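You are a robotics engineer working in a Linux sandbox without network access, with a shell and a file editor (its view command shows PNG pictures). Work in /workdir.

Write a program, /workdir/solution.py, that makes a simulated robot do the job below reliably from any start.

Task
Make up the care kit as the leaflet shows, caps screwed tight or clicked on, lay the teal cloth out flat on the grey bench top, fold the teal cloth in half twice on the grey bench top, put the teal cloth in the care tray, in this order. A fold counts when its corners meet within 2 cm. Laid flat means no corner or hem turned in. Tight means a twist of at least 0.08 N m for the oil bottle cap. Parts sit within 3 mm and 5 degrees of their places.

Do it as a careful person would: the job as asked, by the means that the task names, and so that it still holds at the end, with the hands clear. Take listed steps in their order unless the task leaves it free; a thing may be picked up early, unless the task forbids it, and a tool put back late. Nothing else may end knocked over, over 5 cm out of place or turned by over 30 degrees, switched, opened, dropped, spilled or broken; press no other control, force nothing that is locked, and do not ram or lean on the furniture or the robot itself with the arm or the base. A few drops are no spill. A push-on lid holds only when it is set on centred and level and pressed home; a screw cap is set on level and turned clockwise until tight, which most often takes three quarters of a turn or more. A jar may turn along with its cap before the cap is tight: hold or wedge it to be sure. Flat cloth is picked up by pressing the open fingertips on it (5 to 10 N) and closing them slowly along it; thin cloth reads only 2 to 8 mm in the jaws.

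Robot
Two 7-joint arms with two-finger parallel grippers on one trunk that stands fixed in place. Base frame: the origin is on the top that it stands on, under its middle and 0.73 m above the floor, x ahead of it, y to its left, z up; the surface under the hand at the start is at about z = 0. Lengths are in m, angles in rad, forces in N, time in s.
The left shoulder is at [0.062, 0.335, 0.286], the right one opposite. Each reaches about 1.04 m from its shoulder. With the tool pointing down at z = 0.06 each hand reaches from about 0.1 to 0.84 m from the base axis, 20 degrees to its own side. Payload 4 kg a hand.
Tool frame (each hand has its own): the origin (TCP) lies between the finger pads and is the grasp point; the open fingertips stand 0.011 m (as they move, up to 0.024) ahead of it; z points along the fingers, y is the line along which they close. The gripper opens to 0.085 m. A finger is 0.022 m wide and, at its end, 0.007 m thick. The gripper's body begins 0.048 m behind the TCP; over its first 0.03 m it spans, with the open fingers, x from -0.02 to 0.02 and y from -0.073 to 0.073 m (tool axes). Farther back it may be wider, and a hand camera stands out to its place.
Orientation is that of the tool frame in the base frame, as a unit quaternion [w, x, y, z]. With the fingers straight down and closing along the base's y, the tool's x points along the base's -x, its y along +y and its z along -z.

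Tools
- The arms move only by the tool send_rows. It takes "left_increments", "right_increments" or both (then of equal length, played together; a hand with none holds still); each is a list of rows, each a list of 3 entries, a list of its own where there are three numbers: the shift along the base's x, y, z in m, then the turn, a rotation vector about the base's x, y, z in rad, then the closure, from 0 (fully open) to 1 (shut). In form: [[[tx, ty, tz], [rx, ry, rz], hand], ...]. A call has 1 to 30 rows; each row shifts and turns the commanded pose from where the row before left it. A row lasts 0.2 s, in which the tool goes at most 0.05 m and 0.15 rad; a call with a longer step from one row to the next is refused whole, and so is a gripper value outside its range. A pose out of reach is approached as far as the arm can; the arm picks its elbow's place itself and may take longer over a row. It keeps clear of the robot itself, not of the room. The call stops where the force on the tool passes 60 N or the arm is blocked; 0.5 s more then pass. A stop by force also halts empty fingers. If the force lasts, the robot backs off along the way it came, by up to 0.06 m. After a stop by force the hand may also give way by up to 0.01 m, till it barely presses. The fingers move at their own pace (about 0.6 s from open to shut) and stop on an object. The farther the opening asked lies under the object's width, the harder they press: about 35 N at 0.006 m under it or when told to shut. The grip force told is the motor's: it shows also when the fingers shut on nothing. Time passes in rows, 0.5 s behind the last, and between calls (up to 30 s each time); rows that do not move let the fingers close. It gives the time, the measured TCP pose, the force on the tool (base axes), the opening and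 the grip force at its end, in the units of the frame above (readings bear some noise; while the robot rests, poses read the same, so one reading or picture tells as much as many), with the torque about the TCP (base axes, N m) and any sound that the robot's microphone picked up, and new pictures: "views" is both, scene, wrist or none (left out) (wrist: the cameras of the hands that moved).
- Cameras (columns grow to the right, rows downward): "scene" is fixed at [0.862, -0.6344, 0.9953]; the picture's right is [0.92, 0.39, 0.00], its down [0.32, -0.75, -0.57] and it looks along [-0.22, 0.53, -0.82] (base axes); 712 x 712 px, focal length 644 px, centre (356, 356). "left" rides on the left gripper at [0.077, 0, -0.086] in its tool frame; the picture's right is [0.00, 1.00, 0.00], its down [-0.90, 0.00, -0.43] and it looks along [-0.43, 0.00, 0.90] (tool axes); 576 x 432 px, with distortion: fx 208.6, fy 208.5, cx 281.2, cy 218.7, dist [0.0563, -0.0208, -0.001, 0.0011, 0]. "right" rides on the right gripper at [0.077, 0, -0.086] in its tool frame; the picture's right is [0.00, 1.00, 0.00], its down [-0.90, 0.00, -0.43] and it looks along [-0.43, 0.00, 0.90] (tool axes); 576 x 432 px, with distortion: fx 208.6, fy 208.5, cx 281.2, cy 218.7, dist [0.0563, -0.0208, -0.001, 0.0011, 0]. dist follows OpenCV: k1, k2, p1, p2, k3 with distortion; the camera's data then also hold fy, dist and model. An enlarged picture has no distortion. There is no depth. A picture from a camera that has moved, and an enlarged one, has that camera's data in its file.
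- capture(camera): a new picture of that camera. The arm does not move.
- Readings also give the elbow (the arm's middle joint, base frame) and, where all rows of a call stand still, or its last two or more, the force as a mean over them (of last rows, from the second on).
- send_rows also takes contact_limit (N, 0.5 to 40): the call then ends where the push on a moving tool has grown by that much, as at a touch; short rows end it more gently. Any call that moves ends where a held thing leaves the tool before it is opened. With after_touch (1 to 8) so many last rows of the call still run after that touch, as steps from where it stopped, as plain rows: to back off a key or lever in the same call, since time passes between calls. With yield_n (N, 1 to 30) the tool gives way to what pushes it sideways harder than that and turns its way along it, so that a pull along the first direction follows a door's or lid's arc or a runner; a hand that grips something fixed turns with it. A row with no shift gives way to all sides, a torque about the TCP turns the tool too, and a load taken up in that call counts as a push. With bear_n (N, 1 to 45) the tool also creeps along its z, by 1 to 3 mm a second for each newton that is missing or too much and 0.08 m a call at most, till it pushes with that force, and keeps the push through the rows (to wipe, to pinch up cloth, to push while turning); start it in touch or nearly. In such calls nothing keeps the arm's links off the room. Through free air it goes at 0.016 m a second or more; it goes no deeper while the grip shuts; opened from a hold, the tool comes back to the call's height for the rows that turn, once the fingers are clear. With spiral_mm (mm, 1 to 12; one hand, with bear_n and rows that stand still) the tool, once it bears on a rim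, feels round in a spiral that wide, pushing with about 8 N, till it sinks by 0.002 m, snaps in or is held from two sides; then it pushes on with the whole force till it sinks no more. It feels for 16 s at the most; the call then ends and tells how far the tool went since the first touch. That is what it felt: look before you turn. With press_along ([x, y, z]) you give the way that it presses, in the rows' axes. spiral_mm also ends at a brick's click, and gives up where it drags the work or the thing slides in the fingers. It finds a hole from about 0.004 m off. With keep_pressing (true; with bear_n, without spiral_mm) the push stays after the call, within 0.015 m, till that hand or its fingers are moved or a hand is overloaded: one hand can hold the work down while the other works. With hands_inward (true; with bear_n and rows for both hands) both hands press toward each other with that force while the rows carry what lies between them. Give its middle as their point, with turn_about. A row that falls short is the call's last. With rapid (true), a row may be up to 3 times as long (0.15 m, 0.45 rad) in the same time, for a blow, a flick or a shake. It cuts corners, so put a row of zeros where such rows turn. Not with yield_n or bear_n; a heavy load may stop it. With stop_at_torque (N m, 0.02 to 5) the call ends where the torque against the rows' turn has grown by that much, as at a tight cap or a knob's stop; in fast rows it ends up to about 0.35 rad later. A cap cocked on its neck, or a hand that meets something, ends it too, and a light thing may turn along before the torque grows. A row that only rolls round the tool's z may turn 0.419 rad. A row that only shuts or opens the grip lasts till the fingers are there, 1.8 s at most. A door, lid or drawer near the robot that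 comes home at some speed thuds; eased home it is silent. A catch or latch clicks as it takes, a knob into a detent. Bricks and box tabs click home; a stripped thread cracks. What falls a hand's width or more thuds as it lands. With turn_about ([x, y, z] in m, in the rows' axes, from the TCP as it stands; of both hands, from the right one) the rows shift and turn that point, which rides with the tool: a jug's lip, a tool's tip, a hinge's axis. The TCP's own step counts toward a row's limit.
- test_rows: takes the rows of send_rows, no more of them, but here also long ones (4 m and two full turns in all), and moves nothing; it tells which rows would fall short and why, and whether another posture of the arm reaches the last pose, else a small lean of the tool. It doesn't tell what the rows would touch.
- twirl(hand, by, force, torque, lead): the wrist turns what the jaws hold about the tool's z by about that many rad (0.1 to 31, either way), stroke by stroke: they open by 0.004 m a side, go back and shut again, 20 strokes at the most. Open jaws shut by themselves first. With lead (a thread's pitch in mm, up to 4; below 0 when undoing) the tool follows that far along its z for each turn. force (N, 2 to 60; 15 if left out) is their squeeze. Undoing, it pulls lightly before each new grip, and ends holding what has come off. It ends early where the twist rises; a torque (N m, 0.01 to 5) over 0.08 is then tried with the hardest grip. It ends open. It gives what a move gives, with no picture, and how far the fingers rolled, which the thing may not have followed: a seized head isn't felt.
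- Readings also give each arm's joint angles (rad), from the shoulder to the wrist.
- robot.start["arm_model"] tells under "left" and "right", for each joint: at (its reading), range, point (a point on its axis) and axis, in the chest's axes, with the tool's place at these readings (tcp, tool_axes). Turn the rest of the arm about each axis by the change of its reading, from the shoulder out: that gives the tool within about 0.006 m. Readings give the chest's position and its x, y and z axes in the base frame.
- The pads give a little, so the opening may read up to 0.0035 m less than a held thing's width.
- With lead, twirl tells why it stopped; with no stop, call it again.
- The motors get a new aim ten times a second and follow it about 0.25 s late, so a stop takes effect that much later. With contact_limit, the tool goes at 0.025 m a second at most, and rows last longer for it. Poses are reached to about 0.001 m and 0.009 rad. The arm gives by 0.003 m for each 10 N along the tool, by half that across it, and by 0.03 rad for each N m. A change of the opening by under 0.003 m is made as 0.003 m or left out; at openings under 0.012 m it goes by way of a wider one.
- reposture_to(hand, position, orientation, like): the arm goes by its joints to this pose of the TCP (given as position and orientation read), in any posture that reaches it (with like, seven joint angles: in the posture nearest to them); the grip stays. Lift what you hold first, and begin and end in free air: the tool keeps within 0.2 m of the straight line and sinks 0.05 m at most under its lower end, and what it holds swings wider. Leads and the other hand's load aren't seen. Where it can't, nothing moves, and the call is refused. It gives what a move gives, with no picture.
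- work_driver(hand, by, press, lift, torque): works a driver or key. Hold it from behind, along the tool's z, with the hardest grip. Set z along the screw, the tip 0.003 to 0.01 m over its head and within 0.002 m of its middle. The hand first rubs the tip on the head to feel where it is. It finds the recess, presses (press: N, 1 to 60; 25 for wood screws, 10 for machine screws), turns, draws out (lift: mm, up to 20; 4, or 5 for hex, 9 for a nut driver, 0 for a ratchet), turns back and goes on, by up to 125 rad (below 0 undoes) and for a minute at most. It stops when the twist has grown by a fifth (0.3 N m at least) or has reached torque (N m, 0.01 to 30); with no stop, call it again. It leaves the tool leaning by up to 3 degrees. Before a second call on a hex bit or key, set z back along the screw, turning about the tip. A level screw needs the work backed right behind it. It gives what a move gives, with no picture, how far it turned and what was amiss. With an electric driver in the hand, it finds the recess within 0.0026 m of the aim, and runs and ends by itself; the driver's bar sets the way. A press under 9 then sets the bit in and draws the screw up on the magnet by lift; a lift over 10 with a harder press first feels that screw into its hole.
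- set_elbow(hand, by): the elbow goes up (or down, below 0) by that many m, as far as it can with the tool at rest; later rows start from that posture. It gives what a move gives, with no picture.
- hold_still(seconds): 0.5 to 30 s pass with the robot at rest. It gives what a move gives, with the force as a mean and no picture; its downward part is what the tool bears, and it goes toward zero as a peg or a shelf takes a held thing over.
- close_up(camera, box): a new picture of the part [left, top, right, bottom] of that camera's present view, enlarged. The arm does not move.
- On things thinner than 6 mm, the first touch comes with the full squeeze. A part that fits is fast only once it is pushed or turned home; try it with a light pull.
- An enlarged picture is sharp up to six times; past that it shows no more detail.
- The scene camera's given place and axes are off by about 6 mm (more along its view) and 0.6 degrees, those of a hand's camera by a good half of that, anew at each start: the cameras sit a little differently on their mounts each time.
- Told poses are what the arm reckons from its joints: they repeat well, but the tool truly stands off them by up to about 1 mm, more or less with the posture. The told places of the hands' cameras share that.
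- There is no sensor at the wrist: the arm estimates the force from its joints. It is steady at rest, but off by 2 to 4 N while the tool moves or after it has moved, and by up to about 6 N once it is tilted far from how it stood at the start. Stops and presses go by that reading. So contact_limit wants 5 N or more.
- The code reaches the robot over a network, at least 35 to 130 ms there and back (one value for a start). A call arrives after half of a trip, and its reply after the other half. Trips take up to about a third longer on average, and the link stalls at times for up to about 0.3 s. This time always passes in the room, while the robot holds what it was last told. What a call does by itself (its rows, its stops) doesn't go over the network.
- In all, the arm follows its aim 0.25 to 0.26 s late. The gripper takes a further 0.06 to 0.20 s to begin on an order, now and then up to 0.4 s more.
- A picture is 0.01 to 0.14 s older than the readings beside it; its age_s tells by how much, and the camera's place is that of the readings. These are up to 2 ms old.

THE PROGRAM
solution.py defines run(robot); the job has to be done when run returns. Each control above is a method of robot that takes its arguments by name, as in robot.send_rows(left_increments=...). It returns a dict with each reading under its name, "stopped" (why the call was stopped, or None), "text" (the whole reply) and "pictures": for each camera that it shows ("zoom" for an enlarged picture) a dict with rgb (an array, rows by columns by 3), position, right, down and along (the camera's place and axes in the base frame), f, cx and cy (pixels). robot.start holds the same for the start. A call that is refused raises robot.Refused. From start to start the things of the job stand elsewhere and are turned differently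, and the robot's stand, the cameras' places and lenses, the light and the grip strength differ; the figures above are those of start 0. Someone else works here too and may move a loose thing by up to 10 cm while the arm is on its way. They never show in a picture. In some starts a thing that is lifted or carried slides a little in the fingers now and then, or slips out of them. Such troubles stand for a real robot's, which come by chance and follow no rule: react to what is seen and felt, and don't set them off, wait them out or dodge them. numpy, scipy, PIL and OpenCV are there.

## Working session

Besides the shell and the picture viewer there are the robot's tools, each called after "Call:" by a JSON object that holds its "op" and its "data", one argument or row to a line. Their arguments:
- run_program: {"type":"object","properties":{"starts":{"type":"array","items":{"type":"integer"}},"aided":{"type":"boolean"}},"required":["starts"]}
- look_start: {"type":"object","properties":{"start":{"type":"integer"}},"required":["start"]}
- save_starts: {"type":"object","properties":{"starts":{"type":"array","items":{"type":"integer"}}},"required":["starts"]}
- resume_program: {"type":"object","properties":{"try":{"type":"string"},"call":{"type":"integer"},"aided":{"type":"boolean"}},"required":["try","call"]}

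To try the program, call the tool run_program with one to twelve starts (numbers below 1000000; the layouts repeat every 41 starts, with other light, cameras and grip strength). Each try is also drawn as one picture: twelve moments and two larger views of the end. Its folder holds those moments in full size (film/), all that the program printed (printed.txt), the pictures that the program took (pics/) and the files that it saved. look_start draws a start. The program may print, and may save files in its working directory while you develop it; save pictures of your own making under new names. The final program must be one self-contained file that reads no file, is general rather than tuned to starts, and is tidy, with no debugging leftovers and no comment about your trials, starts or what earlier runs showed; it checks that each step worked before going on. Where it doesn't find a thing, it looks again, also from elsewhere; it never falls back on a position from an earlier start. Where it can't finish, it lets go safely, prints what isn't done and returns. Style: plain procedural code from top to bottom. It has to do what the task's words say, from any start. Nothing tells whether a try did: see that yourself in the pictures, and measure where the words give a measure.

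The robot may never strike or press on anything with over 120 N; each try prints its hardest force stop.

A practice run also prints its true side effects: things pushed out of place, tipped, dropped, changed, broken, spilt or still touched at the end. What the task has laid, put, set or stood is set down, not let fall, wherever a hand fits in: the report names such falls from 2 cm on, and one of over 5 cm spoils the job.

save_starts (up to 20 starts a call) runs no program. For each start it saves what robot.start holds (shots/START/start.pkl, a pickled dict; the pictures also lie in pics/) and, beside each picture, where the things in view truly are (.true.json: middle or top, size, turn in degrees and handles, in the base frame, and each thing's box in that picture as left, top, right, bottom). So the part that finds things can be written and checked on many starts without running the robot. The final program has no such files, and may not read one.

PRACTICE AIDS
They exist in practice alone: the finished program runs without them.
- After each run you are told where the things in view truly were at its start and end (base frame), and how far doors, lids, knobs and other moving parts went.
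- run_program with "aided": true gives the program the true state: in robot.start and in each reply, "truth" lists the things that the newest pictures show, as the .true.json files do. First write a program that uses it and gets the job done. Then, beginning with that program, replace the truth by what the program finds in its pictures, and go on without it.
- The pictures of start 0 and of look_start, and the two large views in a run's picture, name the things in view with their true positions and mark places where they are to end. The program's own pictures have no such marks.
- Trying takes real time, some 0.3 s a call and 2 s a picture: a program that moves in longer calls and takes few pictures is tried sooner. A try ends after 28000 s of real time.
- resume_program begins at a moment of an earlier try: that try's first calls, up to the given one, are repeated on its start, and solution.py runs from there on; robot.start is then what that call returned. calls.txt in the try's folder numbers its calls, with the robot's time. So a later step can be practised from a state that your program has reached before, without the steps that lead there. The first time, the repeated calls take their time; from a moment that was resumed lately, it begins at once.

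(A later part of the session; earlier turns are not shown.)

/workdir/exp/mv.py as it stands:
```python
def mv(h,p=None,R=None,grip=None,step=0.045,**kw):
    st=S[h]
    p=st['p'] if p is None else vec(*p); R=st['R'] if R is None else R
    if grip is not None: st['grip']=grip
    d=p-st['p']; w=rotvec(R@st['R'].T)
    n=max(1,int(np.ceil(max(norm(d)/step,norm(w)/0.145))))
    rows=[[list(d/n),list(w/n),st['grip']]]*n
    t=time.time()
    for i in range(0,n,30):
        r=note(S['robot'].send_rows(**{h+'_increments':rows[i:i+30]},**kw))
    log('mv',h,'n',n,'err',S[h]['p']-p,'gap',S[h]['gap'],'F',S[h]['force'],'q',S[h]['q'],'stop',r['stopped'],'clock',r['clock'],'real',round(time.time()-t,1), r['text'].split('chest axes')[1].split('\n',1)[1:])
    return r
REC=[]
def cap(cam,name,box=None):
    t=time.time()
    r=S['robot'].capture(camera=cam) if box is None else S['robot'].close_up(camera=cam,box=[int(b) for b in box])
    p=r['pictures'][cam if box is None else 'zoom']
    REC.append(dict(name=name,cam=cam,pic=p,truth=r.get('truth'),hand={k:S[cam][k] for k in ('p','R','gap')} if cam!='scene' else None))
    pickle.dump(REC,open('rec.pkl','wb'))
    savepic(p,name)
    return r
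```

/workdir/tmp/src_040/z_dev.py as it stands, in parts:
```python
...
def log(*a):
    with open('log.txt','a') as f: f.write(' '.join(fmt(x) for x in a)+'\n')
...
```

```bash
cd /workdir && cat lay3.py | head -60; python3 lay3.py 040; python3 dec4.py 040
```

```text
import sys,re,glob,numpy as np
def tup(s): return np.array(eval(s[s.index('(('):s.index('))')+2].replace(') (','),(').replace(' ',',')),float)
def f(a): return '('+' '.join('%3d'%x for x in np.round(a))+')'
rows={}
for run in sys.argv[1:]:
  for d in sorted(glob.glob('/workdir/runs/%s_start*'%run),key=lambda d:int(d.split('start')[1])):
    L=open(d+'/log.txt').read().split('\n'); ev=[]
    for l in L:
        if l.startswith('TRUTH'): ev.append((l.split()[2],1000*tup(l)))
        elif l.startswith('STAGE'): ev.append((l.split()[1],tup(l)))
        elif l.startswith('WAYSIN'): ev.append(('way',float(re.search(r'\) (\S+)',l).group(1))))
    for i,(t,C) in enumerate(ev):
        if t!='fold1': continue
        H=[c for n,c in ev[:i] if n=='hang'][-1]; o=np.argsort(H[:,2]); bot,top=o[:2],o[2:]
        top=top[np.argsort(-H[top,1])]; bot=bot[np.argsort(-H[bot,1])]
        lay=[bot[0],top[0],top[1],bot[1]]   # layers 1..4 from the bottom
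        rest=ev[i+1:]; names=[n for n,_ in rest]
        if 'flat' in names: rest=rest[:names.index('flat')]; names=names[:len(rest)]
        if 'fold2' not in names: continue
        e1=C[top[0]]-C[bot[0]]; e2=C[top[1]]-C[bot[1]]
        # u outward across fold 1, v outward along it
        out={'f1':np.array([[-e1[0],e1[1]],[-e2[0],-e2[1]]])}
        F=rest[names.index('fold2')][1][lay]; out['f2']=np.column_stack([-F[:,1],-F[:,0],F[:,2]])
        k=names.index('fold2')
        if 'end' in names:
            k2=names.index('end'); seg=rest[k:k2+1]; a=[c for n,c in seg if n=='way'][-1]; w=np.array([np.cos(a),np.sin(a)]); r=np.array([w[1],-w[0]])
            for n in ('slid4','clamped'):
                X=[c for m,c in seg if m==n][-1][lay]; out[n]=np.column_stack([X[:,0],-X[:,1],X[:,2]])
            for n in ('laid','end'):
                X=[c for m,c in seg if m==n][-1][lay]; out[n]=np.column_stack([X[:,:2]@w,X[:,:2]@r,X[:,2]])
        s='%s %2s e(2-1)%s e(3-4)%s'%(run,d.split('start')[1],f(out['f1'][0]),f(out['f1'][1]))
        for n in ('f2','clamped','end'):
            if n in out:
                X=out[n]-np.r_[out[n][0,:2],0]; mx=max(np.linalg.norm(a-b) for a in X for b in X)
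                s+=' |%s u%s v%s %d'%(n[:2],f(X[1:,0]),f(X[1:,1]),mx)
                if mx<55: rows.setdefault(n,[]).append((out['f1'],X,out))
        print(s)
np.set_printoptions(precision=1,suppress=True,linewidth=200)
R=rows['f2']
A=np.array([[*(X[1,:2]-e[0]),*(X[2,:2]-X[3,:2]-e[1]),*((X[2,:2]+X[3,:2]-X[1,:2])/2)] for e,X,_ in R])
print('fold2: d(2-1) u v, d(3-4) u v, top pair - bottom pair u v\n',A.mean(0),A.std(0))
for a,b in (('f2','slid4'),('slid4','clamped'),('clamped','laid'),('laid','end'),('f2','end')):
    D=np.array([(o[b]-o[a])[:,:2]-(o[b]-o[a])[:,:2].mean(0) for _,_,o in rows['end']])
    print(a,b,len(D),'u',D[:,:,0].mean(0),D[:,:,0].std(0),'v',D[:,:,1].mean(0),D[:,:,1].std(0))
040 123 e(2-1)( -4   2) e(3-4)(  2  -7) |f2 u( -2   5   0) v(  1  -2   3) 7 |cl u( -2   5   2) v(  1   0   2) 7 |en u( -9  -6  -4) v(  3   1   1) 10
040 124 e(2-1)(  0   8) e(3-4)( -4  -9) |f2 u( -1   3   2) v(  7  15  15) 15 |cl u(  0   3   2) v(  7  14  14) 22 |en u( -3   1   3) v(  6  10   6) 10
040 131 e(2-1)( -6   4) e(3-4)(  3  -6) |f2 u( -8   5  -2) v(  3  -4   0) 15
040 131 e(2-1)( -9   5) e(3-4)( -2 -10) |f2 u( -9   1   3) v(  4   8   7) 15 |cl u( -9  -1   3) v(  4  11   7) 15 |en u(-10  -7   2) v(  8  11   5) 14
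040 139 e(2-1)(  4   1) e(3-4)(-12   4) |f2 u(  6   4  22) v( -3   1 -10) 24
040 141 e(2-1)( -8   2) e(3-4)( -5 -10) |f2 u( -9  -7  -4) v(  5  -3   0) 10 |cl u( -8  -5  -1) v(  6   3   3) 10 |en u( -6  -7   5) v(  8   5  -6) 19
040 144 e(2-1)( -3 -11) e(3-4)( -6   2) |f2 u( -2  -5  -4) v(-10   6   6) 22
040 145 e(2-1)( -3   3) e(3-4)( -8  -4) |f2 u( -4  10   5) v(  3   1   2) 14
040 152 e(2-1)( -7   7) e(3-4)(  3 -11) |f2 u( -6  -6  -9) v(  6 -14   1) 31
040 152 e(2-1)( -2  -4) e(3-4)( -2  -3) |f2 u( -1  -5 -17) v( -4   3  -9) 23 |cl u( -1  -4 -14) v(  0   6  -2) 16 |en u(  1   5  -8) v( -4  -3 -16) 28
fold2: d(2-1) u v, d(3-4) u v, top pair - bottom pair u v
 [ 0.2 -0.5  4.   5.   1.9  0.7] [1.3 1.7 5.7 5.6 6.3 6.4]
f2 slid4 5 u [-1.5 -0.5  0.3  1.7] [1.  1.4 0.7 1.7] v [ 0.2 -0.1  0.7 -0.8] [0.3 0.3 0.6 0.7]
slid4 clamped 5 u [ 0.9  0.3 -0.7 -0.7] [0.9 1.1 0.8 1.3] v [-1.6 -0.1  0.7  1.1] [1.4 0.8 1.  1.6]
clamped laid 5 u [ 0.9 -0.6 -0.9  0.6] [0.4 0.5 0.6 0.7] v [ 0.8  1.3 -1.1 -1.1] [1.2 0.8 0.6 1.6]
laid end 5 u [-0.2 -0.3 -0.7  1.1] [3.4 0.9 2.8 2. ] v [ 1.3  1.5  1.2 -3.9] [3.5 1.2 1.4 3.6]
f2 end 5 u [ 0.2 -1.1 -1.9  2.8] [3.7 1.5 3.6 1.8] v [ 0.8  2.4  1.4 -4.7] [2.3 0.6 3.4 1.7]
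side 0
040 131 c0 flat len 284 wid 293 z  1 | slid len 279 over 14 z -17 dy  18 used 15| grip( -8   8  11) drag  -7 fin(  9   5   5) 11
040 123 c0 flat len 289 wid 292 z  1 | slid len 282 over 10 z -14 dy  20 used 14| grip(  2   9  18) drag  -4 fin(  4   2   9) 10
040 145 c2 flat len 282 wid 293 z  1 | slid len 284 over 17 z  -7 dy  22 used 13| grip(  2  12  22) drag  -7 fin(  3   3   3)  5
040 137 c1 flat len 292 wid 289 z  1 | slid len 286 over 10 z  -6 dy  19 used 15| grip(  0   3   5) drag  -3 fin( 14  -6   7) 16
040 127 c0 flat len 293 wid 291 z  4 | slid len 291 over 17 z  -4 dy  23 used 17| grip(  2  12  22) drag  -2 fin( -4   0   0)  4
040 139 c3 flat len 288 wid 295 z  1 | slid len 290 over 17 z  -4 dy  15 used 13| grip(  2   8  16) drag -12 fin( 11   1   1) 11
040 144 c1 flat len 290 wid 291 z  7 | slid len 291 over 16 z  -3 dy  17 used 12| grip(  4   1   4) drag   0 fin(  3 -11   1) 11
040 139 c2 flat len 289 wid 294 z  1 | slid len 283 over 17 z  -1 dy  18 used 19| grip(  6   8  16) drag   1 fin( -4   1   3)  5
040 124 c2 flat len 293 wid 293 z  2 | slid len 291 over 19 z   0 dy  21 used 18| grip(  6  10  23) drag  -1 fin(  0   8   1)  8
040 131 c1 flat len 290 wid 292 z  7 | slid len 295 over 16 z   0 dy  20 used 14| grip( -4  12  16) drag  -1 fin(  6   4   2)  7
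040 152 c3 flat len 289 wid 292 z  5 | slid len 292 over 16 z   1 dy  19 used 15| grip( -2  14  19) drag  -4 fin(  7   7   0)  9
040 152 c3 flat len 290 wid 294 z 12 | slid len 289 over 18 z   8 dy  17 used 20| grip(  8   8  14) drag  -4 fin(  2  -4   2)  4
040 141 c2 flat len 288 wid 290 z 10 | slid len 291 over 16 z   9 dy  18 used 17| grip(  4  10  18) drag  -5 fin(  8   2   0)  8
side 1
040 127 c1 flat len 287 wid 291 z  1 | slid len 282 over 15 z -17 dy -14 used 16| grip( -8  -8   7) drag  -6 fin( 12  13   8) 19
040 141 c1 flat len 293 wid 290 z  1 | slid len 288 over 15 z -11 dy -17 used 16| grip( -2 -13  14) drag   1 fin(  5  10   7) 13
040 124 c3 flat len 293 wid 293 z  1 | slid len 290 over 18 z -10 dy -18 used 17| grip(  2 -13  15) drag  -3 fin(  4   9   4) 10
040 131 c1 flat len 293 wid 293 z 10 | slid len 290 over 21 z  -8 dy -20 used 22| grip(  0 -15  16) drag   1 fin(  2  10   4) 10
040 139 c0 flat len 293 wid 295 z  1 | slid len 294 over 20 z  -5 dy -23 used 17| grip(  2 -16  16) drag   3 fin( -5   8  13) 16
040 137 c0 flat len 296 wid 289 z  1 | slid len 295 over 16 z  -4 dy -20 used 15| grip( -2 -15  15) drag  -1 fin(  4   5  11) 12
040 152 c2 flat len 287 wid 292 z  1 | slid len 292 over 20 z  -4 dy -17 used 18| grip(  0 -12  17) drag   0 fin( -3  11   0) 11
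040 152 c0 flat len 292 wid 294 z  5 | slid len 296 over 20 z  -2 dy -22 used 18| grip( -2 -16  17) drag   1 fin(  2   3   1)  3
040 123 c3 flat len 296 wid 292 z  3 | slid len 296 over 20 z  -1 dy -19 used 18| grip( -2 -17  15) drag   1 fin( -2   7   0)  7
040 131 c0 flat len 293 wid 292 z  3 | slid len 293 over 20 z   0 dy -19 used 19| grip( -2 -17  17) drag   0 fin( -3   6   3)  7
040 144 c0 flat len 296 wid 291 z  4 | slid len 296 over 19 z   1 dy -19 used 19| grip( -8 -18  17) drag   0 fin(  6  -2   3)  7
040 139 c1 flat len 288 wid 294 z  3 | slid len 292 over 19 z   2 dy -23 used 19| grip( -2 -19  17) drag -10 fin( 12  -4  -2) 12
040 145 c1 flat len 289 wid 293 z 14 | slid len 289 over 13 z  13 dy -17 used 18| grip(-10 -17  15) drag   1 fin(  8   4   0)  8
```

```bash
cd /workdir && for r in 038 039 040; do for d in runs/${r}_start*; do python3 - "$d" <<'E'
import sys,re
d=sys.argv[1]; L=open(d+'/log.txt').read().split('\n'); t=w=0; ev=[]
for l in L:
    m=re.match(r'  mv t=(\S+) w=(\d+)',l)
    if m: t,w=float(m.group(1)),int(m.group(2))
    if l.startswith('TRUTH') and l.split()[2] in('flat','fold1','fold2','end'): ev.append('%s %d/%d'%(l.split()[2],t,w))
    if l.startswith('PEEL'): ev.append('P')
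    if l.startswith('TRUTH') and not ev: ev.append('kit %d/%d'%(t,w))
print(d[5:],'end %d/%d %.2f'%(t,w,w/t),' '.join(ev))
E
done; done
```

```text
038_start41 end 1375/4087 2.97 kit 392/736 flat 603/1621 fold1 658/1772 fold2 720/1971 end 822/2281 flat 1155/3400 fold1 1215/3558 fold2 1275/3746 end 1363/4067
038_start43 end 238/430 1.80 
038_start47 end 1143/4043 3.54 kit 319/588 flat 594/1844 fold1 640/1978 fold2 702/2166 end 811/2489
038_start48 end 1321/4032 3.05 kit 383/693 flat 666/1777 fold1 710/1905 fold2 774/2094 end 867/2366 flat 1148/3486 fold1 1193/3602
038_start49 end 1289/4143 3.21 kit 390/761 flat 637/1737 fold1 680/1879 fold2 763/2121 end 851/2426
038_start50 end 975/2901 2.97 kit 396/760 flat 761/2241 fold1 809/2359 fold2 876/2572 end 963/2879
038_start52 end 1506/4298 2.85 kit 323/552 flat 496/1162 fold1 540/1276 fold2 620/1507 end 714/1814
038_start54 end 691/1774 2.57 kit 353/636 flat 482/1147 fold1 525/1263 fold2 589/1442 end 679/1751
038_start60 end 1328/4171 3.14 kit 429/846 flat 604/1527 fold1 647/1647 fold2 723/1869 flat 898/2455 fold1 942/2559 fold2 1004/2744
038_start65 end 1390/4197 3.02 kit 332/579 flat 421/927 fold1 468/1065 fold2 530/1253 end 618/1540 flat 1034/3009 fold1 1078/3150 fold2 1155/3356 end 1243/3624
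038_start67 end 1277/4213 3.30 kit 364/679 flat 559/1607 fold1 604/1734 fold2 673/1959 end 774/2259 flat 970/2987 fold1 1014/3112 fold2 1077/3348
038_start68 end 1273/4051 3.18 kit 322/559 flat 544/1400 fold1 602/1556 flat 975/2893 fold1 1016/2996
039_start101 end 986/3165 3.21 kit 25/49 flat 205/822 fold1 247/966 fold2 323/1202 end 431/1598 P flat 682/2466 fold1 742/2591 fold2 818/2802 P
039_start106 end 696/2430 3.49 kit 25/51 flat 417/1504 fold1 474/1640 fold2 545/1844 end 637/2189 P
039_start108 end 566/2319 4.09 kit 25/41 flat 237/1043 fold1 291/1204 fold2 380/1526 P
039_start109 end 748/2295 3.07 kit 25/49 flat 316/1054 fold1 362/1182 P flat 523/1645 fold1 568/1766 fold2 638/1976 end 746/2290
039_start82 end 932/3205 3.44 kit 26/43 flat 421/1658 fold1 475/1806 fold2 549/2061 P flat 719/2578 fold1 764/2688 fold2 839/2891 end 929/3200
039_start84 end 819/2918 3.56 kit 25/42 flat 240/864 fold1 287/1024 fold2 360/1262 P flat 608/2294 fold1 654/2408 fold2 725/2612 end 817/2912
039_start85 end 674/2436 3.61 kit 25/46 flat 188/736 fold1 231/852 fold2 305/1095 P
039_start87 end 746/2514 3.37 kit 35/63 flat 247/919 fold1 292/1067 fold2 367/1344 P flat 532/1881 fold1 575/2019 fold2 650/2230 end 743/2509
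039_start88 end 731/2510 3.43 kit 25/40 flat 257/1017 fold1 316/1187 P flat 494/1777 fold1 542/1905 fold2 615/2140 end 728/2505
039_start91 end 844/2986 3.54 kit 27/45 flat 210/801 fold1 254/920 fold2 330/1191 end 423/1597 P flat 619/2345 fold1 676/2502 fold2 749/2688 end 841/2981
039_start93 end 874/2977 3.40 kit 26/41 flat 366/1439 fold1 409/1570 P flat 624/2329 fold1 668/2457 fold2 743/2683 P
039_start95 end 970/3156 3.25 kit 24/47 flat 255/943 fold1 312/1113 fold2 397/1426 P flat 750/2531 fold1 797/2646 fold2 870/2838 end 966/3149 P
040_start123 end 805/2373 2.94 kit 310/633 flat 556/1491 fold1 615/1663 fold2 710/2046 end 791/2351
040_start124 end 796/2450 3.08 kit 352/783 flat 570/1597 fold1 630/1822 fold2 703/2112 end 781/2426
040_start127 end 834/2758 3.31 kit 387/810 flat 692/2333 fold1 751/2490 P
040_start131 end 1004/2942 2.93 kit 354/713 flat 510/1340 fold1 554/1468 fold2 629/1726 P flat 779/2321 fold1 836/2464 fold2 910/2672 end 989/2921
040_start137 end 886/2834 3.20 kit 322/689 flat 768/2453 fold1 813/2578 P
040_start139 end 951/2824 2.97 kit 379/757 flat 507/1258 fold1 553/1396 P flat 824/2476 fold1 868/2591 fold2 943/2812 P
040_start141 end 951/2758 2.90 kit 526/1068 flat 654/1626 fold1 697/1816 fold2 773/2088 end 861/2382 P
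040_start144 end 889/2824 3.18 kit 353/741 flat 694/2203 fold1 741/2354 fold2 818/2581 P
040_start145 end 883/2997 3.39 kit 344/723 flat 694/2507 fold1 754/2665 fold2 874/2985 P
040_start148 end 1319/2854 2.16 
040_start151 end 197/378 1.92 
040_start152 end 1069/3340 3.12 kit 364/755 flat 523/1501 fold1 572/1647 fold2 646/1977 P flat 804/2548 fold1 851/2675 fold2 972/3005 end 1057/3322 P
```

```bash
cd /workdir && cat src/a_core.py; for r in 019 038 040; do grep -h -A2 "^INHAND" runs/${r}_start*/log.txt | grep -E "^(INHAND|TRAY)" | awk '/^INHAND/{n=$2" "$3} /^TRAY/{print n, $(NF-1)}' ; done | awk '{k=$1; if($2=="lid"||$2=="bottle")k=k$2; a[k]=a[k]" "substr($NF,1,4)} END{for(k in a)print k,a[k]}'
```

```text
import itertools
from contextlib import suppress

import numpy as np
import cv2
from scipy import ndimage
from scipy.spatial.transform import Rotation

HANDS = ("left", "right")
EX, EY, EZ = np.eye(3)
OPEN = 0.085
SIDE_OF = {"left": 1, "right": -1}
S = {}


class Failed(Exception):
    """A step could not be done."""


# ---------------------------------------------------------------- geometry

def vec(*a):
    return np.array(a, float)


def norm(v):
    return float(np.linalg.norm(v))


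def unit(v):
    return np.asarray(v, float) / max(norm(v), 1e-12)


def rot(v):
    return cv2.Rodrigues(np.array(v, float))[0]


def rotvec(R):
    return Rotation.from_matrix(R).as_rotvec()


def wrap(a):
    return (a + np.pi) % (2 * np.pi) - np.pi


def heading(a):
    return vec(np.cos(a), np.sin(a), 0)


def bearing(v):
    return float(np.arctan2(v[1], v[0]))


def at(p, z):
    return vec(p[0], p[1], z)


def frame(z, y):
    """Axes (as columns) with the given z and with y as near to the given one as can be."""
    z = unit(z)
    x = unit(np.cross(y, z))
    return np.column_stack([x, np.cross(z, x), z])


def down(yaw, lean=0.0):
    """Tool pointing down, its camera looking along the heading yaw; lean swings the fingers that way."""
    return frame(-EZ * np.cos(lean) + heading(yaw) * np.sin(lean), heading(yaw + np.pi / 2))


def yaw_of(R):
    return bearing(R[:, 1]) - np.pi / 2


# ---------------------------------------------------------------- motion

def note(reply):
    """Keeps the readings of a reply, and what was heard."""
    S["heard"] += " ".join(line for line in reply.get("text", "").split("\n") if line.startswith("heard"))
    for h in HANDS:
        if h + "_position" in reply:
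            w, x, y, z = reply[h + "_orientation"]
            S[h].update(p=vec(*reply[h + "_position"]), R=Rotation.from_quat([x, y, z, w]).as_matrix(),
                        gap=reply[h + "_finger_gap"], force=vec(*reply[h + "_contact_force"]),
                        q=vec(*reply[h + "_joint angles"]), squeeze=reply[h + "_grip_force"], elbow=vec(*reply[h + "_elbow"]))
    return reply


def resync(h):
    """Takes the measured pose as the commanded one."""
    S[h].update(aim=S[h]["p"].copy(), aim_R=S[h]["R"].copy())


def begin(robot):
    S.update(robot=robot, first=robot.start, left={}, right={}, scene={}, things={}, placed=[], held=None, heard="")
    note(robot.start)
    for h in HANDS:
        S[h]["grip"] = closure(S[h]["gap"])
        resync(h)


def closure(gap):
    return float(np.clip(1 - gap / OPEN, 0, 1))


def reach_of_tips(gap):
    """How far the fingertips stand ahead of the TCP."""
    return 0.024 - 0.013 * (gap / OPEN) ** 2.6


def shoulder(h):
    return vec(0.06, 0.33 * SIDE_OF[h], 0.286)


def turn_between(h, p0, R0, roll, p1, R1):
    """Splits a turn into a swing of the tool's z and a roll round it that the last wrist joint allows."""
    axis = np.cross(R0[:, 2], R1[:, 2])
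    swing = unit(axis) * np.arctan2(norm(axis), R0[:, 2] @ R1[:, 2])
    twist = float(rotvec((rot(swing) @ R0).T @ R1)[2])
    swept = wrap(bearing(p1 - 0.31 * R1[:, 2] - shoulder(h)) - bearing(p0 - 0.31 * R0[:, 2] - shoulder(h)))
    ends = [(roll + SIDE_OF[h] * (t + swept), t) for t in (twist, twist - 2 * np.pi, twist + 2 * np.pi)]
    end, twist = min(ends, key=lambda e: 20 * max(0, abs(e[0]) - 3.0) + abs(e[1]))
    return swing, twist, end


def roll_along(h, poses):
    """The largest angle of the last wrist joint, and all its turning, on a way through these poses."""
    p, R, roll = S[h]["aim"], S[h]["aim_R"], S[h]["q"][6]
    most, turns = 0.0, []
    for p1, R1 in poses:
        _, twist, roll = turn_between(h, p, R, roll, p1, R1)
        p, R, most = p1, R1, max(most, abs(roll))
        turns.append(abs(twist))
    return most, turns


def arm_span(h, p, R):
    """From the shoulder to the wrist."""
    return norm(p - 0.31 * R[:, 2] - shoulder(h))


def leaned(h, p, R, axis=None, span=0.69):
    """The axes R, leaned no more than it takes to reach p with a bent elbow."""
    if axis is None:
        axis = unit(np.cross(p - shoulder(h), EZ))
    options = [rot(axis * a) @ R for a in sorted(np.radians(np.arange(-40, 41, 2)), key=abs)]
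    return min(options, key=lambda option: max(arm_span(h, p, option), span))


def rows_for(legs, coarse=False):
    """Poses for legs such as {"left": (position, axes, gap), "speed": m a second}; None keeps what is.

    With "direct" a hand rolls the short way whatever its wrist's angle; with "ease" its fingers move by degrees.
    """
    hands = [h for h in HANDS if any(h in leg for leg in legs)]
    state = {h: [S[h]["aim"], S[h]["aim_R"], S[h]["grip"], S[h]["q"][6]] for h in hands}
    poses = {h: [] for h in hands}
    for leg in legs:
        parts, n = {}, leg.get("rows", 1)
        for h in hands:
            p0, R0, g0, roll = state[h]
            p1, R1, gap = (tuple(leg.get(h, ())) + (None,) * 3)[:3]
            p1, R1 = (p0 if p1 is None else vec(*p1)), (R0 if R1 is None else R1)
            g1 = g0 if gap is None else closure(gap)
            swing, twist, roll = turn_between(h, p0, R0, 0.0 if leg.get("direct") else roll, p1, R1)
            n = max(n, norm(p1 - p0) / (0.2 * leg.get("speed", 0.24)), np.hypot(norm(swing), twist) / 0.147)
            parts[h], state[h] = (p0, p1, R0, swing, twist, g0, g1), [p1, R1, g1, roll]
        n = int(np.ceil(min(n / 6, 4) if coarse else n - 1e-6))
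        for h, (p0, p1, R0, swing, twist, g0, g1) in parts.items():
            for t in np.arange(1, n + 1) / n:
                g = g0 + t * (g1 - g0) if leg.get("ease") else g1
                poses[h].append((p0 + t * (p1 - p0), rot(t * swing) @ R0 @ rot(EZ * t * twist), g))
    return poses


def increments(poses):
    rows = {}
    for h, path in poses.items():
        before = [(S[h]["aim"], S[h]["aim_R"], 0)] + path
        rows[h + "_increments"] = [[(p - p0).tolist(), rotvec(R @ R0.T).tolist(), float(np.clip(g, 0, 1))]
                                   for (p0, R0, _), (p, R, g) in zip(before, path)]
    return rows


def reachable(*legs):
    with suppress(S["robot"].Refused):
        return "fall short" not in S["robot"].test_rows(**increments(rows_for(legs, coarse=True)))["text"]
    return False


def miss(h):
    """How far the hand is from its commanded pose, a turn counting as the way it makes 0.15 m off."""
    return max(norm(S[h]["p"] - S[h]["aim"]), 0.15 * norm(rotvec(S[h]["R"] @ S[h]["aim_R"].T)))


def move(*legs, **options):
    """Plays the legs one after the other; gives the last reply, with "done" if nothing stopped them."""
    poses = rows_for(legs)
    count = len(next(iter(poses.values())))
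    for first in range(0, count, 30):
        part = {h: path[first:first + 30] for h, path in poses.items()}
        reply = note(S["robot"].send_rows(**increments(part), **options))
        for h, path in part.items():
            S[h].update(zip(("aim", "aim_R", "grip"), path[-1]))
        if not reply["stopped"] and "bear_n" not in options and max(map(miss, part)) > 0.003:
            reply = note(S["robot"].send_rows(**increments({h: path[-1:] for h, path in part.items()})))
        reply["done"] = not reply["stopped"] and ("bear_n" in options or max(map(miss, part)) < 0.014)
        trace("move", reply, poses)
        for h in part:
            if reply["stopped"] or "bear_n" in options or (miss(h) > 0.002 and norm(S[h]["force"]) < 8):
                resync(h)
        if not reply["done"]:
            break
    return reply


def done(reply):
    return reply["done"]


def go(h, p=None, R=None, gap=None, speed=0.24, **options):
    return move({h: (p, R, gap), "speed": speed}, **options)


# ---------------------------------------------------------------- pictures

def view_of(camera, pic):
    """A picture with its camera's place, corrected by what is known of the mount."""
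    v = dict(rgb=pic["rgb"], camera=camera, f=pic["f"], fy=pic.get("fy", pic["f"]), cx=pic["cx"], cy=pic["cy"],
             dist=pic.get("dist"), told_p=vec(*pic["position"]),
             told_R=Rotation.from_matrix(np.column_stack([pic["right"], pic["down"], pic["along"]])).as_matrix())
    if camera in HANDS:
        v.update(tcp=S[camera]["p"].copy(), tool=S[camera]["R"].copy(), gap=S[camera]["gap"])
    return mounted(v, S[camera].get("mount", np.zeros(6)))


def mounted(v, mount):
    return dict(v, p=v["told_p"] + v["told_R"] @ mount[:3], R=v["told_R"] @ rot(mount[3:]))


def project(v, points):
    q = (np.asarray(points, float) - v["p"]) @ v["R"]
    z = np.maximum(q[..., 2], 1e-3)
    x, y = q[..., 0] / z, q[..., 1] / z
    if v["dist"] is not None:
        k1, k2, p1, p2, _ = v["dist"]
        r2 = np.minimum(x * x + y * y, 3.0)
        s = 1 + k1 * r2 + k2 * r2 * r2
        x, y = x * s + 2 * p1 * x * y + p2 * (r2 + 2 * x * x), y * s + p1 * (r2 + 2 * y * y) + 2 * p2 * x * y
    return np.stack([v["f"] * x + v["cx"] - 0.5, v["fy"] * y + v["cy"] - 0.5], -1)


def camera_now(camera):
    """The camera's whole view as it stands now, without a picture."""
    first = S["first"]
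    v = view_of(camera, first["pictures"][camera])
    if camera in HANDS:
        w, x, y, z = first[camera + "_orientation"]
        turn = S[camera]["R"] @ Rotation.from_quat([x, y, z, w]).as_matrix().T
        v["told_p"] = S[camera]["p"] + turn @ (v["told_p"] - vec(*first[camera + "_position"]))
        v["told_R"] = turn @ v["told_R"]
    return mounted(v, np.zeros(6))


def snap(camera, centre, radius, height=None):
    """An enlarged picture of a ball round centre, or of a drum of that half height."""
    v = camera_now(camera)
    if height is None:
        across = frame(centre - v["p"], v["R"][:, 1])
        rim = [centre + radius * across @ heading(a) for a in np.arange(12) * np.pi / 6]
    else:
        rim = [centre + radius * heading(a) + EZ * z for a in np.arange(12) * np.pi / 6 for z in (-height, height)]
    uv = project(v, rim)
    size = vec(v["rgb"].shape[1], v["rgb"].shape[0])
    low, high = np.clip(uv.min(0), 0, size), np.clip(uv.max(0), 0, size)
    half = np.minimum(np.maximum((high - low) / 2, size / 12), size / 2)
    middle = np.clip((low + high) / 2, half, size - half)
    box = [int(round(b)) for b in (*(middle - half), *(middle + half))]
    reply = note(S["robot"].close_up(camera=camera, box=box))
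    v = view_of(camera, reply["pictures"]["zoom"])
    trace("snap", reply, v)
    return v


def hand_for_eye(eye, R):
    """Where the TCP has to be for the hand's camera to be at eye."""
    return vec(*eye) - R @ vec(0.077, 0, -0.086)


def plan_view(v, centre, half, z=0.0, pitch=0.001, image=None):
    """The picture redrawn on the level z: rows run along x, columns along y. Also gives what was in view."""
    n = int(round(2 * half / pitch))
    steps = (np.arange(n) + 0.5) * pitch - half
    x, y = np.meshgrid(centre[0] + steps, centre[1] + steps, indexing="ij")
    uv = project(v, np.stack([x, y, np.full_like(x, z)], -1)).astype(np.float32)
    image = v["rgb"] if image is None else image
    seen = cv2.remap(np.ones(image.shape[:2], np.uint8), uv[..., 0], uv[..., 1], cv2.INTER_NEAREST) > 0
    return cv2.remap(image, uv[..., 0], uv[..., 1], cv2.INTER_LINEAR), seen
soapbottle  0.74 0.77 0.88 0.83 0.75 0.79 0.87 0.88 0.81 0.89 0.83 0.70 0.72 0.74 0.80 0.74 0.66 0.71 0.80 0.68 0.77 0.78 0.74 0.84 0.60 0.74 0.86 0.87 0.73 0.71 0.76 0.76 0.64 0.86 0.73 0.81 0.75 0.71 0.74 0.67 0.78 0.86 0.79 0.93 0.73 0.77 0.54 0.76 0.75 0.85 0.93 0.71 0.74 0.74 0.79 0.71 0.80 0.86 0.71 0.65 0.76 0.76 0.72 0.87
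tin  0.93 0.72 0.55 0.49 0.48 0.47 0.70 0.73 0.91 0.96 0.59 0.65 0.72 0.94 0.71 0.62 0.79 0.76 0.58 0.94 0.78 0.81 0.90 0.91 0.87 0.77 0.95 0.78 0.86 0.76 0.75 0.73 0.96 0.71 0.78 0.99 0.76 0.79 0.96 0.70 0.80 0.41 0.40 0.36 0.97 0.72 0.40 0.39 0.40 0.95 0.79 0.87 0.86 0.86 0.64 0.40 0.40 0.35 0.75 0.84 0.86 0.82 0.36 0.36 0.37 0.53 0.66
tinlid  0.46 0.71 0.86 0.78 0.88 0.79 0.86 0.80 0.87 0.71 0.88 0.79 0.75 0.84 0.89 0.84 0.86 0.88 0.86 0.82 0.92 0.78 0.90 0.76 0.77 0.81 0.73 0.83 0.76 0.75
oilbottle  0.45 0.64 0.82 0.69 0.69 0.87 0.74 0.77 0.91 0.75 0.93 0.92 0.81 0.81 0.67 0.92 0.95 0.75 0.74 0.94 0.83 0.75 0.61 0.97 0.93 0.74 0.91 0.83 0.90 0.83 0.91 0.82 0.91 0.90 0.94 0.93 0.26 0.95 0.94 0.91 0.89 0.85 0.93 0.82 0.96 0.72 0.91 0.98 0.93 0.94 0.95 0.71 0.94 0.80 0.77 0.94 0.75 0.94 0.73 0.88 0.98 0.84 0.83 0.87 0.69 0.94 0.74 0.90 0.94 0.89
```

```bash
cd /workdir && for s in 127 137 139 141 144 145 152 131; do echo "== $s"; grep -E "^STAGE (clamped|hang|laid)|^TRUTH [-0-9]+ (fold|end|flat|slid)|^FOLD |^NEAR" runs/040_start$s/log.txt | python3 -c "
import sys,re
L=sys.stdin.read().split('\n'); on=False
for l in L:
    if ' flat ' in l: on=True
    if not on or not l: continue
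    if l.startswith('TRUTH'):
        import numpy as np
        C=np.array(eval(l[l.index('(('):l.index('))')+2].replace(') (','),(').replace(' ',',')),float)
        print('  ',l.split()[2].ljust(8),np.round(1000*C).astype(int).tolist())
    elif l.startswith('STAGE'): print('  ',l.split()[1].ljust(8),l[l.index('(('):l.index('))')+2],'snap',l.split()[2])
" | awk '/flat/{p=1} p{print} /fold2/{p=1}' | grep -v "slid1\|slid2" | head -24; done
```

```text
== 127
   flat     [[689, 105, 4], [664, -185, 1], [377, -170, 11], [396, 119, 1]]
   clamped  ((757 49 25) (749 -218 10) (474 -238 11) (468 50 1)) snap 103
   hang     ((608 51 139) (610 -221 127) (470 -237 11) (468 50 1)) snap 105
   laid     ((475 45 31) (476 -225 20) (464 -239 11) (466 51 4)) snap 106
   fold1    [[462, 51, 1], [474, -226, 14], [462, -239, 6], [466, 51, 1]]
   ends     [[447, -26, 1], [519, -261, 8], [476, -110, 4], [616, 33, 2]]
   hang     ((293 -27 161) (345 -185 293) (331 -99 114) (298 43 268)) snap 112
   laid     ((488 -39 1) (653 -185 9) (497 -110 9) (607 56 13)) snap 113
== 137
   flat     [[697, -172, 1], [701, 117, 1], [409, 131, 1], [401, -158, 2]]
   clamped  ((754 -222 18) (754 46 8) (468 68 1) (468 -221 2)) snap 98
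   hang     ((606 -211 137) (608 51 132) (467 67 1) (468 -222 2)) snap 100
   laid     ((476 -204 30) (476 55 18) (464 66 1) (467 -222 2)) snap 101
   fold1    [[471, -217, 13], [478, 60, 8], [464, 66, 1], [467, -222, 2]]
   ends     [[496, -250, 1], [523, 8, 7], [562, 93, 1], [540, -115, 1]]
   hang     ((326 -194 280) (289 23 257) (346 85 247) (313 -131 120)) snap 106
   laid     ((636 -205 1) (577 17 6) (607 96 1) (480 -149 12)) snap 107
== 139
   flat     [[678, -199, 1], [385, -175, 1], [401, 120, 1], [689, 96, 1]]
   clamped  ((758 -227 19) (470 -225 1) (471 67 1) (756 50 19)) snap 85
   hang     ((608 -218 139) (474 -224 1) (461 66 1) (607 56 141)) snap 87
   laid     ((481 -209 31) (477 -225 1) (449 69 1) (464 60 27)) snap 88
   fold1    [[472, -217, 14], [477, -225, 1], [449, 69, 1], [460, 70, 2]]
   ends     [[495, -281, 17], [595, -29, 1], [589, 43, 1], [524, -90, 1]]
   hang     ((331 -225 289) (341 -79 116) (370 101 274) (339 -49 142)) snap 94
   laid     ((638 -225 2) (503 -87 1) (678 105 1) (526 -54 5)) snap 95
   ends     [[555, -268, 1], [478, -165, 1], [569, 75, 14], [468, -154, 3]]
   hang     ((778 -233 290) (777 -143 148) (759 87 241) (738 -46 181)) snap 100
   laid     ((468 -237 1) (582 -169 9) (498 106 9) (527 -54 1)) snap 101
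   hang     ((345 -181 51) (381 -143 279) (383 83 281) (327 86 67)) snap 103
   laid     ((418 -186 8) (699 -148 1) (701 86 1) (430 90 10)) snap 104
   flat     [[418, -185, 8], [706, -174, 3], [708, 120, 1], [420, 97, 12]]
   clamped  ((470 -244 8) (754 -229 20) (760 51 19) (476 38 12)) snap 110
   hang     ((468 -244 8) (610 -233 137) (612 42 143) (476 38 12)) snap 112
   laid     ((458 -244 8) (477 -240 32) (477 32 27) (477 38 11)) snap 113
   fold1    [[458, -245, 8], [470, -249, 6], [471, 41, 12], [475, 40, 9]]
   clamped  ((754 -87 20) (758 -78 14) (479 -100 12) (478 -94 9)) snap 119
   hang     ((609 -89 144) (608 -79 141) (479 -100 12) (478 -94 9)) snap 121
   laid     ((482 -93 36) (481 -88 28) (479 -101 12) (478 -95 8)) snap 122
   fold2    [[486, -118, 8], [475, -100, 9], [479, -102, 7], [476, -96, 6]]
== 141
   flat     [[396, -181, 1], [689, -172, 1], [685, 118, 10], [397, 114, 1]]
   clamped  ((473 -238 1) (755 -227 17) (758 49 21) (469 52 1)) snap 115
   hang     ((472 -238 1) (609 -226 137) (608 51 140) (469 52 1)) snap 117
   laid     ((473 -238 1) (480 -218 28) (478 49 27) (464 55 3)) snap 118
   fold1    [[473, -239, 1], [478, -229, 8], [472, 57, 2], [464, 55, 2]]
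   clamped  ((761 -75 22) (752 -76 21) (471 -95 1) (474 -103 1)) snap 124
   hang     ((613 -81 146) (612 -87 136) (471 -95 1) (474 -103 1)) snap 126
   laid     ((478 -85 35) (491 -89 32) (469 -95 1) (473 -103 1)) snap 127
   fold2    [[470, -97, 6], [473, -94, 2], [465, -92, 1], [470, -101, 1]]
   slid4    [[765, -84, 2], [760, -84, -5], [758, -91, -5], [765, -86, -10]]
   clamped  ((766 -80 26) (762 -80 24) (759 -83 25) (767 -77 21)) snap 136
   hang     ((510 247 216) (509 246 212) (510 242 214) (512 253 215)) snap 137
   laid     ((664 235 40) (659 234 38) (657 231 40) (666 236 36)) snap 138
   end      [[676, 222, 12], [664, 211, 8], [664, 208, 7], [671, 216, 7]]
   ends     [[569, 79, 1], [514, -99, 5], [466, -203, 5], [563, -68, 1]]
   hang     ((777 59 330) (803 -95 208) (766 -210 244) (812 -47 166)) snap 142
   laid     ((483 52 28) (548 -121 9) (466 -231 3) (596 -81 1)) snap 143
   hang     ((381 72 281) (324 -127 286) (426 -143 63) (371 108 56)) snap 145
   laid     ((702 71 1) (642 -128 3) (567 -122 1) (454 84 1)) snap 146
== 144
   flat     [[692, -179, 4], [682, 112, 7], [392, 114, 1], [396, -176, 1]]
   clamped  ((749 -228 20) (759 43 7) (470 67 1) (468 -224 1)) snap 100
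   hang     ((608 -222 134) (607 44 135) (468 65 1) (472 -226 2)) snap 102
   laid     ((489 -216 32) (470 47 16) (468 66 1) (472 -226 4)) snap 103
   fold1    [[477, -228, 5], [471, 55, 2], [468, 66, 1], [471, -226, 2]]
   clamped  ((766 -79 23) (482 -100 2) (471 -103 1) (760 -80 22)) snap 109
   hang     ((612 -84 143) (482 -100 2) (471 -103 1) (612 -86 140)) snap 111
   laid     ((478 -88 31) (478 -101 2) (469 -104 1) (479 -87 31)) snap 112
   fold2    [[462, -97, 7], [478, -100, 2], [468, -102, 1], [462, -98, 17]]
   hang     ((665 -131 292) (636 81 274) (669 64 55) (664 -197 125)) snap 117
   laid     ((430 -130 3) (399 89 1) (670 80 1) (548 -127 1)) snap 118
== 145
   flat     [[396, -175, 3], [685, -164, 14], [682, 129, 1], [400, 121, 2]]
   clamped  ((467 -229 4) (746 -227 18) (757 53 25) (475 63 2)) snap 94
   hang     ((467 -229 4) (610 -230 130) (609 58 140) (475 63 2)) snap 96
   laid     ((468 -229 3) (486 -218 29) (478 60 31) (468 64 6)) snap 97
   fold1    [[468, -229, 3], [476, -225, 3], [472, 68, 6], [469, 65, 3]]
   clamped  ((758 -87 20) (753 -86 18) (471 -100 3) (472 -103 3)) snap 103
   clamped  ((765 -98 19) (757 -99 19) (492 -128 3) (493 -131 3)) snap 106
   hang     ((618 -104 152) (618 -110 144) (492 -128 3) (493 -131 3)) snap 108
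   laid     ((499 -117 34) (511 -121 33) (489 -128 2) (491 -131 2)) snap 109
   fold2    [[490, -136, 6], [491, -141, 2], [489, -127, 1], [492, -131, 1]]
== 152
   flat     [[392, 75, 1], [383, -216, 1], [670, -224, 1], [681, 68, 5]]
   clamped  ((469 -1 1) (469 -291 2) (757 -284 20) (752 -7 22)) snap 80
   hang     ((467 -2 1) (470 -291 2) (610 -279 136) (608 -2 140)) snap 82
   laid     ((463 0 1) (470 -291 3) (473 -270 29) (478 -1 31)) snap 83
   fold1    [[463, 0, 1], [470, -290, 3], [467, -279, 3], [470, 7, 1]]
   clamped  ((473 -153 1) (760 -139 18) (748 -145 21) (468 -147 1)) snap 89
   hang     ((473 -153 1) (612 -137 147) (611 -150 137) (467 -147 1)) snap 91
   laid     ((469 -153 1) (473 -130 31) (490 -138 34) (463 -147 3)) snap 92
   fold2    [[469, -153, 1], [468, -144, 27], [483, -147, 27], [463, -147, 3]]
   hang     ((682 45 45) (671 -202 84) (652 -139 291) (640 16 235)) snap 97
   laid     ((691 16 2) (585 -256 2) (418 -137 10) (451 -12 1)) snap 98
   hang     ((378 36 285) (382 -175 279) (359 -192 50) (369 57 60)) snap 100
   laid     ((695 40 2) (700 -181 1) (419 -198 15) (466 37 4)) snap 101
   hang     ((653 -200 52) (630 -170 275) (638 30 270) (666 70 73)) snap 103
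   laid     ((679 -216 8) (394 -181 1) (397 39 1) (673 74 14)) snap 104
   flat     [[695, -207, 5], [403, -208, 1], [399, 86, 6], [689, 87, 12]]
   clamped  ((755 -291 20) (467 -293 1) (470 0 6) (762 -13 17)) snap 109
   hang     ((607 -284 139) (471 -292 1) (463 0 6) (610 -12 146)) snap 111
   laid     ((478 -275 32) (472 -293 1) (459 0 6) (462 -8 26)) snap 112
   fold1    [[474, -290, 2], [472, -293, 1], [458, 0, 1], [460, -4, 3]]
   clamped  ((760 -139 24) (761 -136 21) (469 -151 1) (474 -149 2)) snap 118
   clamped  ((766 -143 24) (754 -133 10) (477 -172 1) (481 -169 2)) snap 121
   hang     ((616 -151 148) (618 -141 130) (474 -172 1) (478 -169 2)) snap 123
   laid     ((481 -156 34) (489 -147 19) (474 -172 1) (478 -169 2)) snap 124
== 131
   flat     [[713, -273, 3], [706, 19, 7], [416, 19, 3], [420, -274, 2]]
   clamped  ((754 -269 20) (750 10 19) (464 16 3) (472 -276 2)) snap 80
   hang     ((609 -266 139) (606 17 136) (462 14 4) (478 -278 2)) snap 82
   laid     ((490 -263 32) (473 12 28) (461 14 4) (478 -278 2)) snap 83
   fold1    [[474, -272, 5], [467, 18, 4], [461, 14, 2], [477, -278, 2]]
   clamped  ((747 -124 21) (467 -131 5) (469 -136 2) (756 -118 17)) snap 89
   hang     ((608 -132 139) (468 -131 5) (469 -136 2) (608 -120 144)) snap 91
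   laid     ((486 -128 36) (467 -131 6) (469 -136 2) (474 -120 32)) snap 92
   fold2    [[459, -119, 6], [452, -106, 2], [455, -114, 1], [455, -112, 5]]
   hang     ((685 -68 298) (647 -58 135) (687 -231 93) (635 -232 272)) snap 97
   laid     ((452 -69 1) (567 -22 1) (652 -235 1) (400 -240 1)) snap 98
   hang     ((651 9 69) (665 -246 56) (635 -246 288) (652 -38 269)) snap 100
   laid     ((668 24 1) (682 -260 17) (400 -246 1) (408 -27 1)) snap 101
   flat     [[689, 16, 1], [706, -277, 10], [413, -285, 1], [405, 3, 5]]
   clamped  ((747 3 14) (757 -270 19) (472 -272 1) (474 16 5)) snap 109
   hang     ((612 10 128) (615 -263 139) (477 -271 1) (467 15 5)) snap 111
   laid     ((482 9 21) (489 -251 30) (478 -272 1) (460 17 4)) snap 112
   fold1    [[469, 22, 7], [480, -262, 5], [478, -272, 1], [460, 17, 2]]
   clamped  ((472 -128 7) (752 -120 22) (762 -117 22) (475 -137 2)) snap 118
   hang     ((471 -129 7) (614 -126 138) (614 -118 147) (475 -137 2)) snap 120
   laid     ((470 -128 6) (488 -123 34) (474 -117 35) (474 -137 1)) snap 121
   fold2    [[470, -128, 5], [466, -138, 3], [467, -140, 14], [474, -137, 1]]
   slid4    [[752, -120, 2], [761, -126, -1], [763, -123, 9], [759, -117, -3]]
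   clamped  ((752 -120 18) (760 -127 27) (764 -123 26) (761 -116 16)) snap 130
```

```bash
cd /workdir && for s in 127 137 139 141 144 145 152 131; do echo $s $(python3 -c "
print([eval(l)['id'] for l in open('runs/040_start$s/fans.txt')])") $(ls runs/040_start$s | grep plan | tr '\n' ' '); done | cut -c1-400; cat mv.py | head -30; cat cv.py | head -20
```

```text
127 [108, 109] d076_01_plan.png d079_02_plan.png d082_03_plan.png d083_04_plan.png d086_05_plan.png d087_06_plan.png d090_07_plan.png d093_08_plan.png d096_09_plan.png d097_10_plan.png d098_11_plan.png d099_12_plan.png d100_13_plan.png d100_14_plan.png d101_15_plan.png d102_16_plan.png d107_17_plan.png d110_18_plan.png d111_19_plan.png d114_20_plan.png
137 [103] d060_01_plan.png d061_02_plan.png d064_03_plan.png d067_04_plan.png d070_05_plan.png d071_06_plan.png d071_07_plan.png d074_08_plan.png d077_09_plan.png d078_10_plan.png d079_11_plan.png d080_12_plan.png d081_13_plan.png d082_14_plan.png d082_15_plan.png d085_16_plan.png d086_17_plan.png d087_18_plan.png d088_19_plan.png d089_20_plan.png d089_21_plan.png d092_22_plan.png d093_23_plan.png
139 [90, 91, 115, 116] d072_01_plan.png d075_02_plan.png d078_03_plan.png d079_04_plan.png d080_05_plan.png d081_06_plan.png d082_07_plan.png d083_08_plan.png d083_09_plan.png d084_10_plan.png d089_11_plan.png d092_12_plan.png d093_13_plan.png d096_14_plan.png d097_15_plan.png d098_16_plan.png d099_17_plan.png d102_18_plan.png d105_19_plan.png d106_20_plan.png d107_21_plan.png d108_22_plan.png d10
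141 [120, 121, 129] d102_01_plan.png d105_02_plan.png d108_03_plan.png d111_04_plan.png d112_05_plan.png d113_06_plan.png d113_07_plan.png d114_08_plan.png d119_09_plan.png d122_10_plan.png d123_11_plan.png d128_12_plan.png d135_13_plan.png d139_14_plan.png d140_15_plan.png d141_16_plan.png d144_17_plan.png d147_18_plan.png
144 [105, 106, 114] d068_01_plan.png d071_02_plan.png d074_03_plan.png d077_04_plan.png d080_05_plan.png d081_06_plan.png d081_07_plan.png d084_08_plan.png d085_09_plan.png d086_10_plan.png d087_11_plan.png d088_12_plan.png d089_13_plan.png d089_14_plan.png d092_15_plan.png d095_16_plan.png d096_17_plan.png d097_18_plan.png d098_19_plan.png d098_20_plan.png d099_21_plan.png d104_22_plan.png d107_2
145 [99, 100] d060_01_plan.png d063_02_plan.png d066_03_plan.png d069_04_plan.png d072_05_plan.png d075_06_plan.png d078_07_plan.png d081_08_plan.png d084_09_plan.png d087_10_plan.png d088_11_plan.png d089_12_plan.png d090_13_plan.png d091_14_plan.png d091_15_plan.png d092_16_plan.png d093_17_plan.png d098_18_plan.png d101_19_plan.png d102_20_plan.png d104_21_plan.png d105_22_plan.png d110_23_plan
152 [85, 86, 94, 114, 115, 126, 137] d066_01_plan.png d067_02_plan.png d070_03_plan.png d073_04_plan.png d076_05_plan.png d077_06_plan.png d078_07_plan.png d078_08_plan.png d079_09_plan.png d084_10_plan.png d087_11_plan.png d088_12_plan.png d093_13_plan.png d095_14_plan.png d096_15_plan.png d099_16_plan.png d102_17_plan.png d105_18_plan.png d106_19_plan.png d107_20_plan.png d107_21_plan.png d108_2
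131 [85, 86, 94, 114, 115, 123, 134] d066_01_plan.png d067_02_plan.png d070_03_plan.png d073_04_plan.png d074_05_plan.png d075_06_plan.png d076_07_plan.png d077_08_plan.png d078_09_plan.png d078_10_plan.png d079_11_plan.png d084_12_plan.png d087_13_plan.png d088_14_plan.png d093_15_plan.png d095_16_plan.png d096_17_plan.png d099_18_plan.png d102_19_plan.png d103_20_plan.png d104_21_plan.png d105_2
import sys,glob,numpy as np,cv2
from PIL import Image
run=sys.argv[1]; size=int(sys.argv[2]); ids=sys.argv[3:]
d=glob.glob('/workdir/runs/%s*'%run)[0]
fs=[]
for i in ids:
    if i=='plans': fs+=sorted(glob.glob(d+'/d*plan.png'))
    elif '-' in i: a,b=map(int,i.split('-')); fs+=[d+'/v%03d.png'%k for k in range(a,b+1)]
    else: fs.append(d+'/v%03d.png'%int(i))
ims=[]
for f in fs:
    try: im=np.array(Image.open(f).convert('RGB'))
    except Exception: continue
    im=np.clip(im*(120/max(np.median(im),1)),0,255).astype(np.uint8)
    s=size/max(im.shape[:2]); im=cv2.resize(im,None,fx=s,fy=s,interpolation=cv2.INTER_AREA)
    c=np.zeros((size,size,3),np.uint8); c[:im.shape[0],:im.shape[1]]=im[:size,:size]; cv2.putText(c,f.split('/')[-1][:4],(3,16),0,0.55,(255,255,0),2); ims.append(c)
n=max(1,1600//size)
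while len(ims)%n and len(ims)>n: ims.append(np.zeros_like(ims[0]))
Image.fromarray(np.vstack([np.hstack(ims[i:i+n]) for i in range(0,len(ims),n)])).save('/workdir/tmp/m.png')
import sys,re,pickle,glob,numpy as np,cv2
from PIL import Image
exec(open('/workdir/solution.py').read())
def load(d,k):
    v=pickle.load(open(d+'/v%03d.pkl'%k,'rb')); v['rgb']=np.array(Image.open(d+'/v%03d.png'%k).convert('RGB')); return v
def cases(runs,tags):
  for run in runs:
    for d in sorted(glob.glob('/workdir/runs/%s_start*'%run),key=lambda d:int(d.split('start')[1])):
        try: L=open(d+'/corners.txt').read().strip().split('\n')
        except IOError: continue
        for l in L:
            c=eval(l,{'np':np})
            if c['tag'] in tags:
                for n,(k,ids) in enumerate(zip(c['ks'],c['ids'])):
                    vs=[load(d,i) for i in ids]; C=np.array(vs[0]['truth']['teal cloth']['own_corners']); K=np.array(c['K'])
                    if c['tag']=='fold1': C=C[np.argsort(np.linalg.norm(C-K[k],axis=1))[:2]]
                    yield dict(c,run=run,d=d,s=d.split('start')[1],n=n,k=k,K=K,vs=vs,C=C,mx=1000*max(norm(a-b) for a in C for b in C))
if __name__=='__main__':
    ims=[]; N=300; which=int(sys.argv[2]); side=sys.argv[3]
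    for c in cases(sys.argv[4:],sys.argv[1].split(',')):
```

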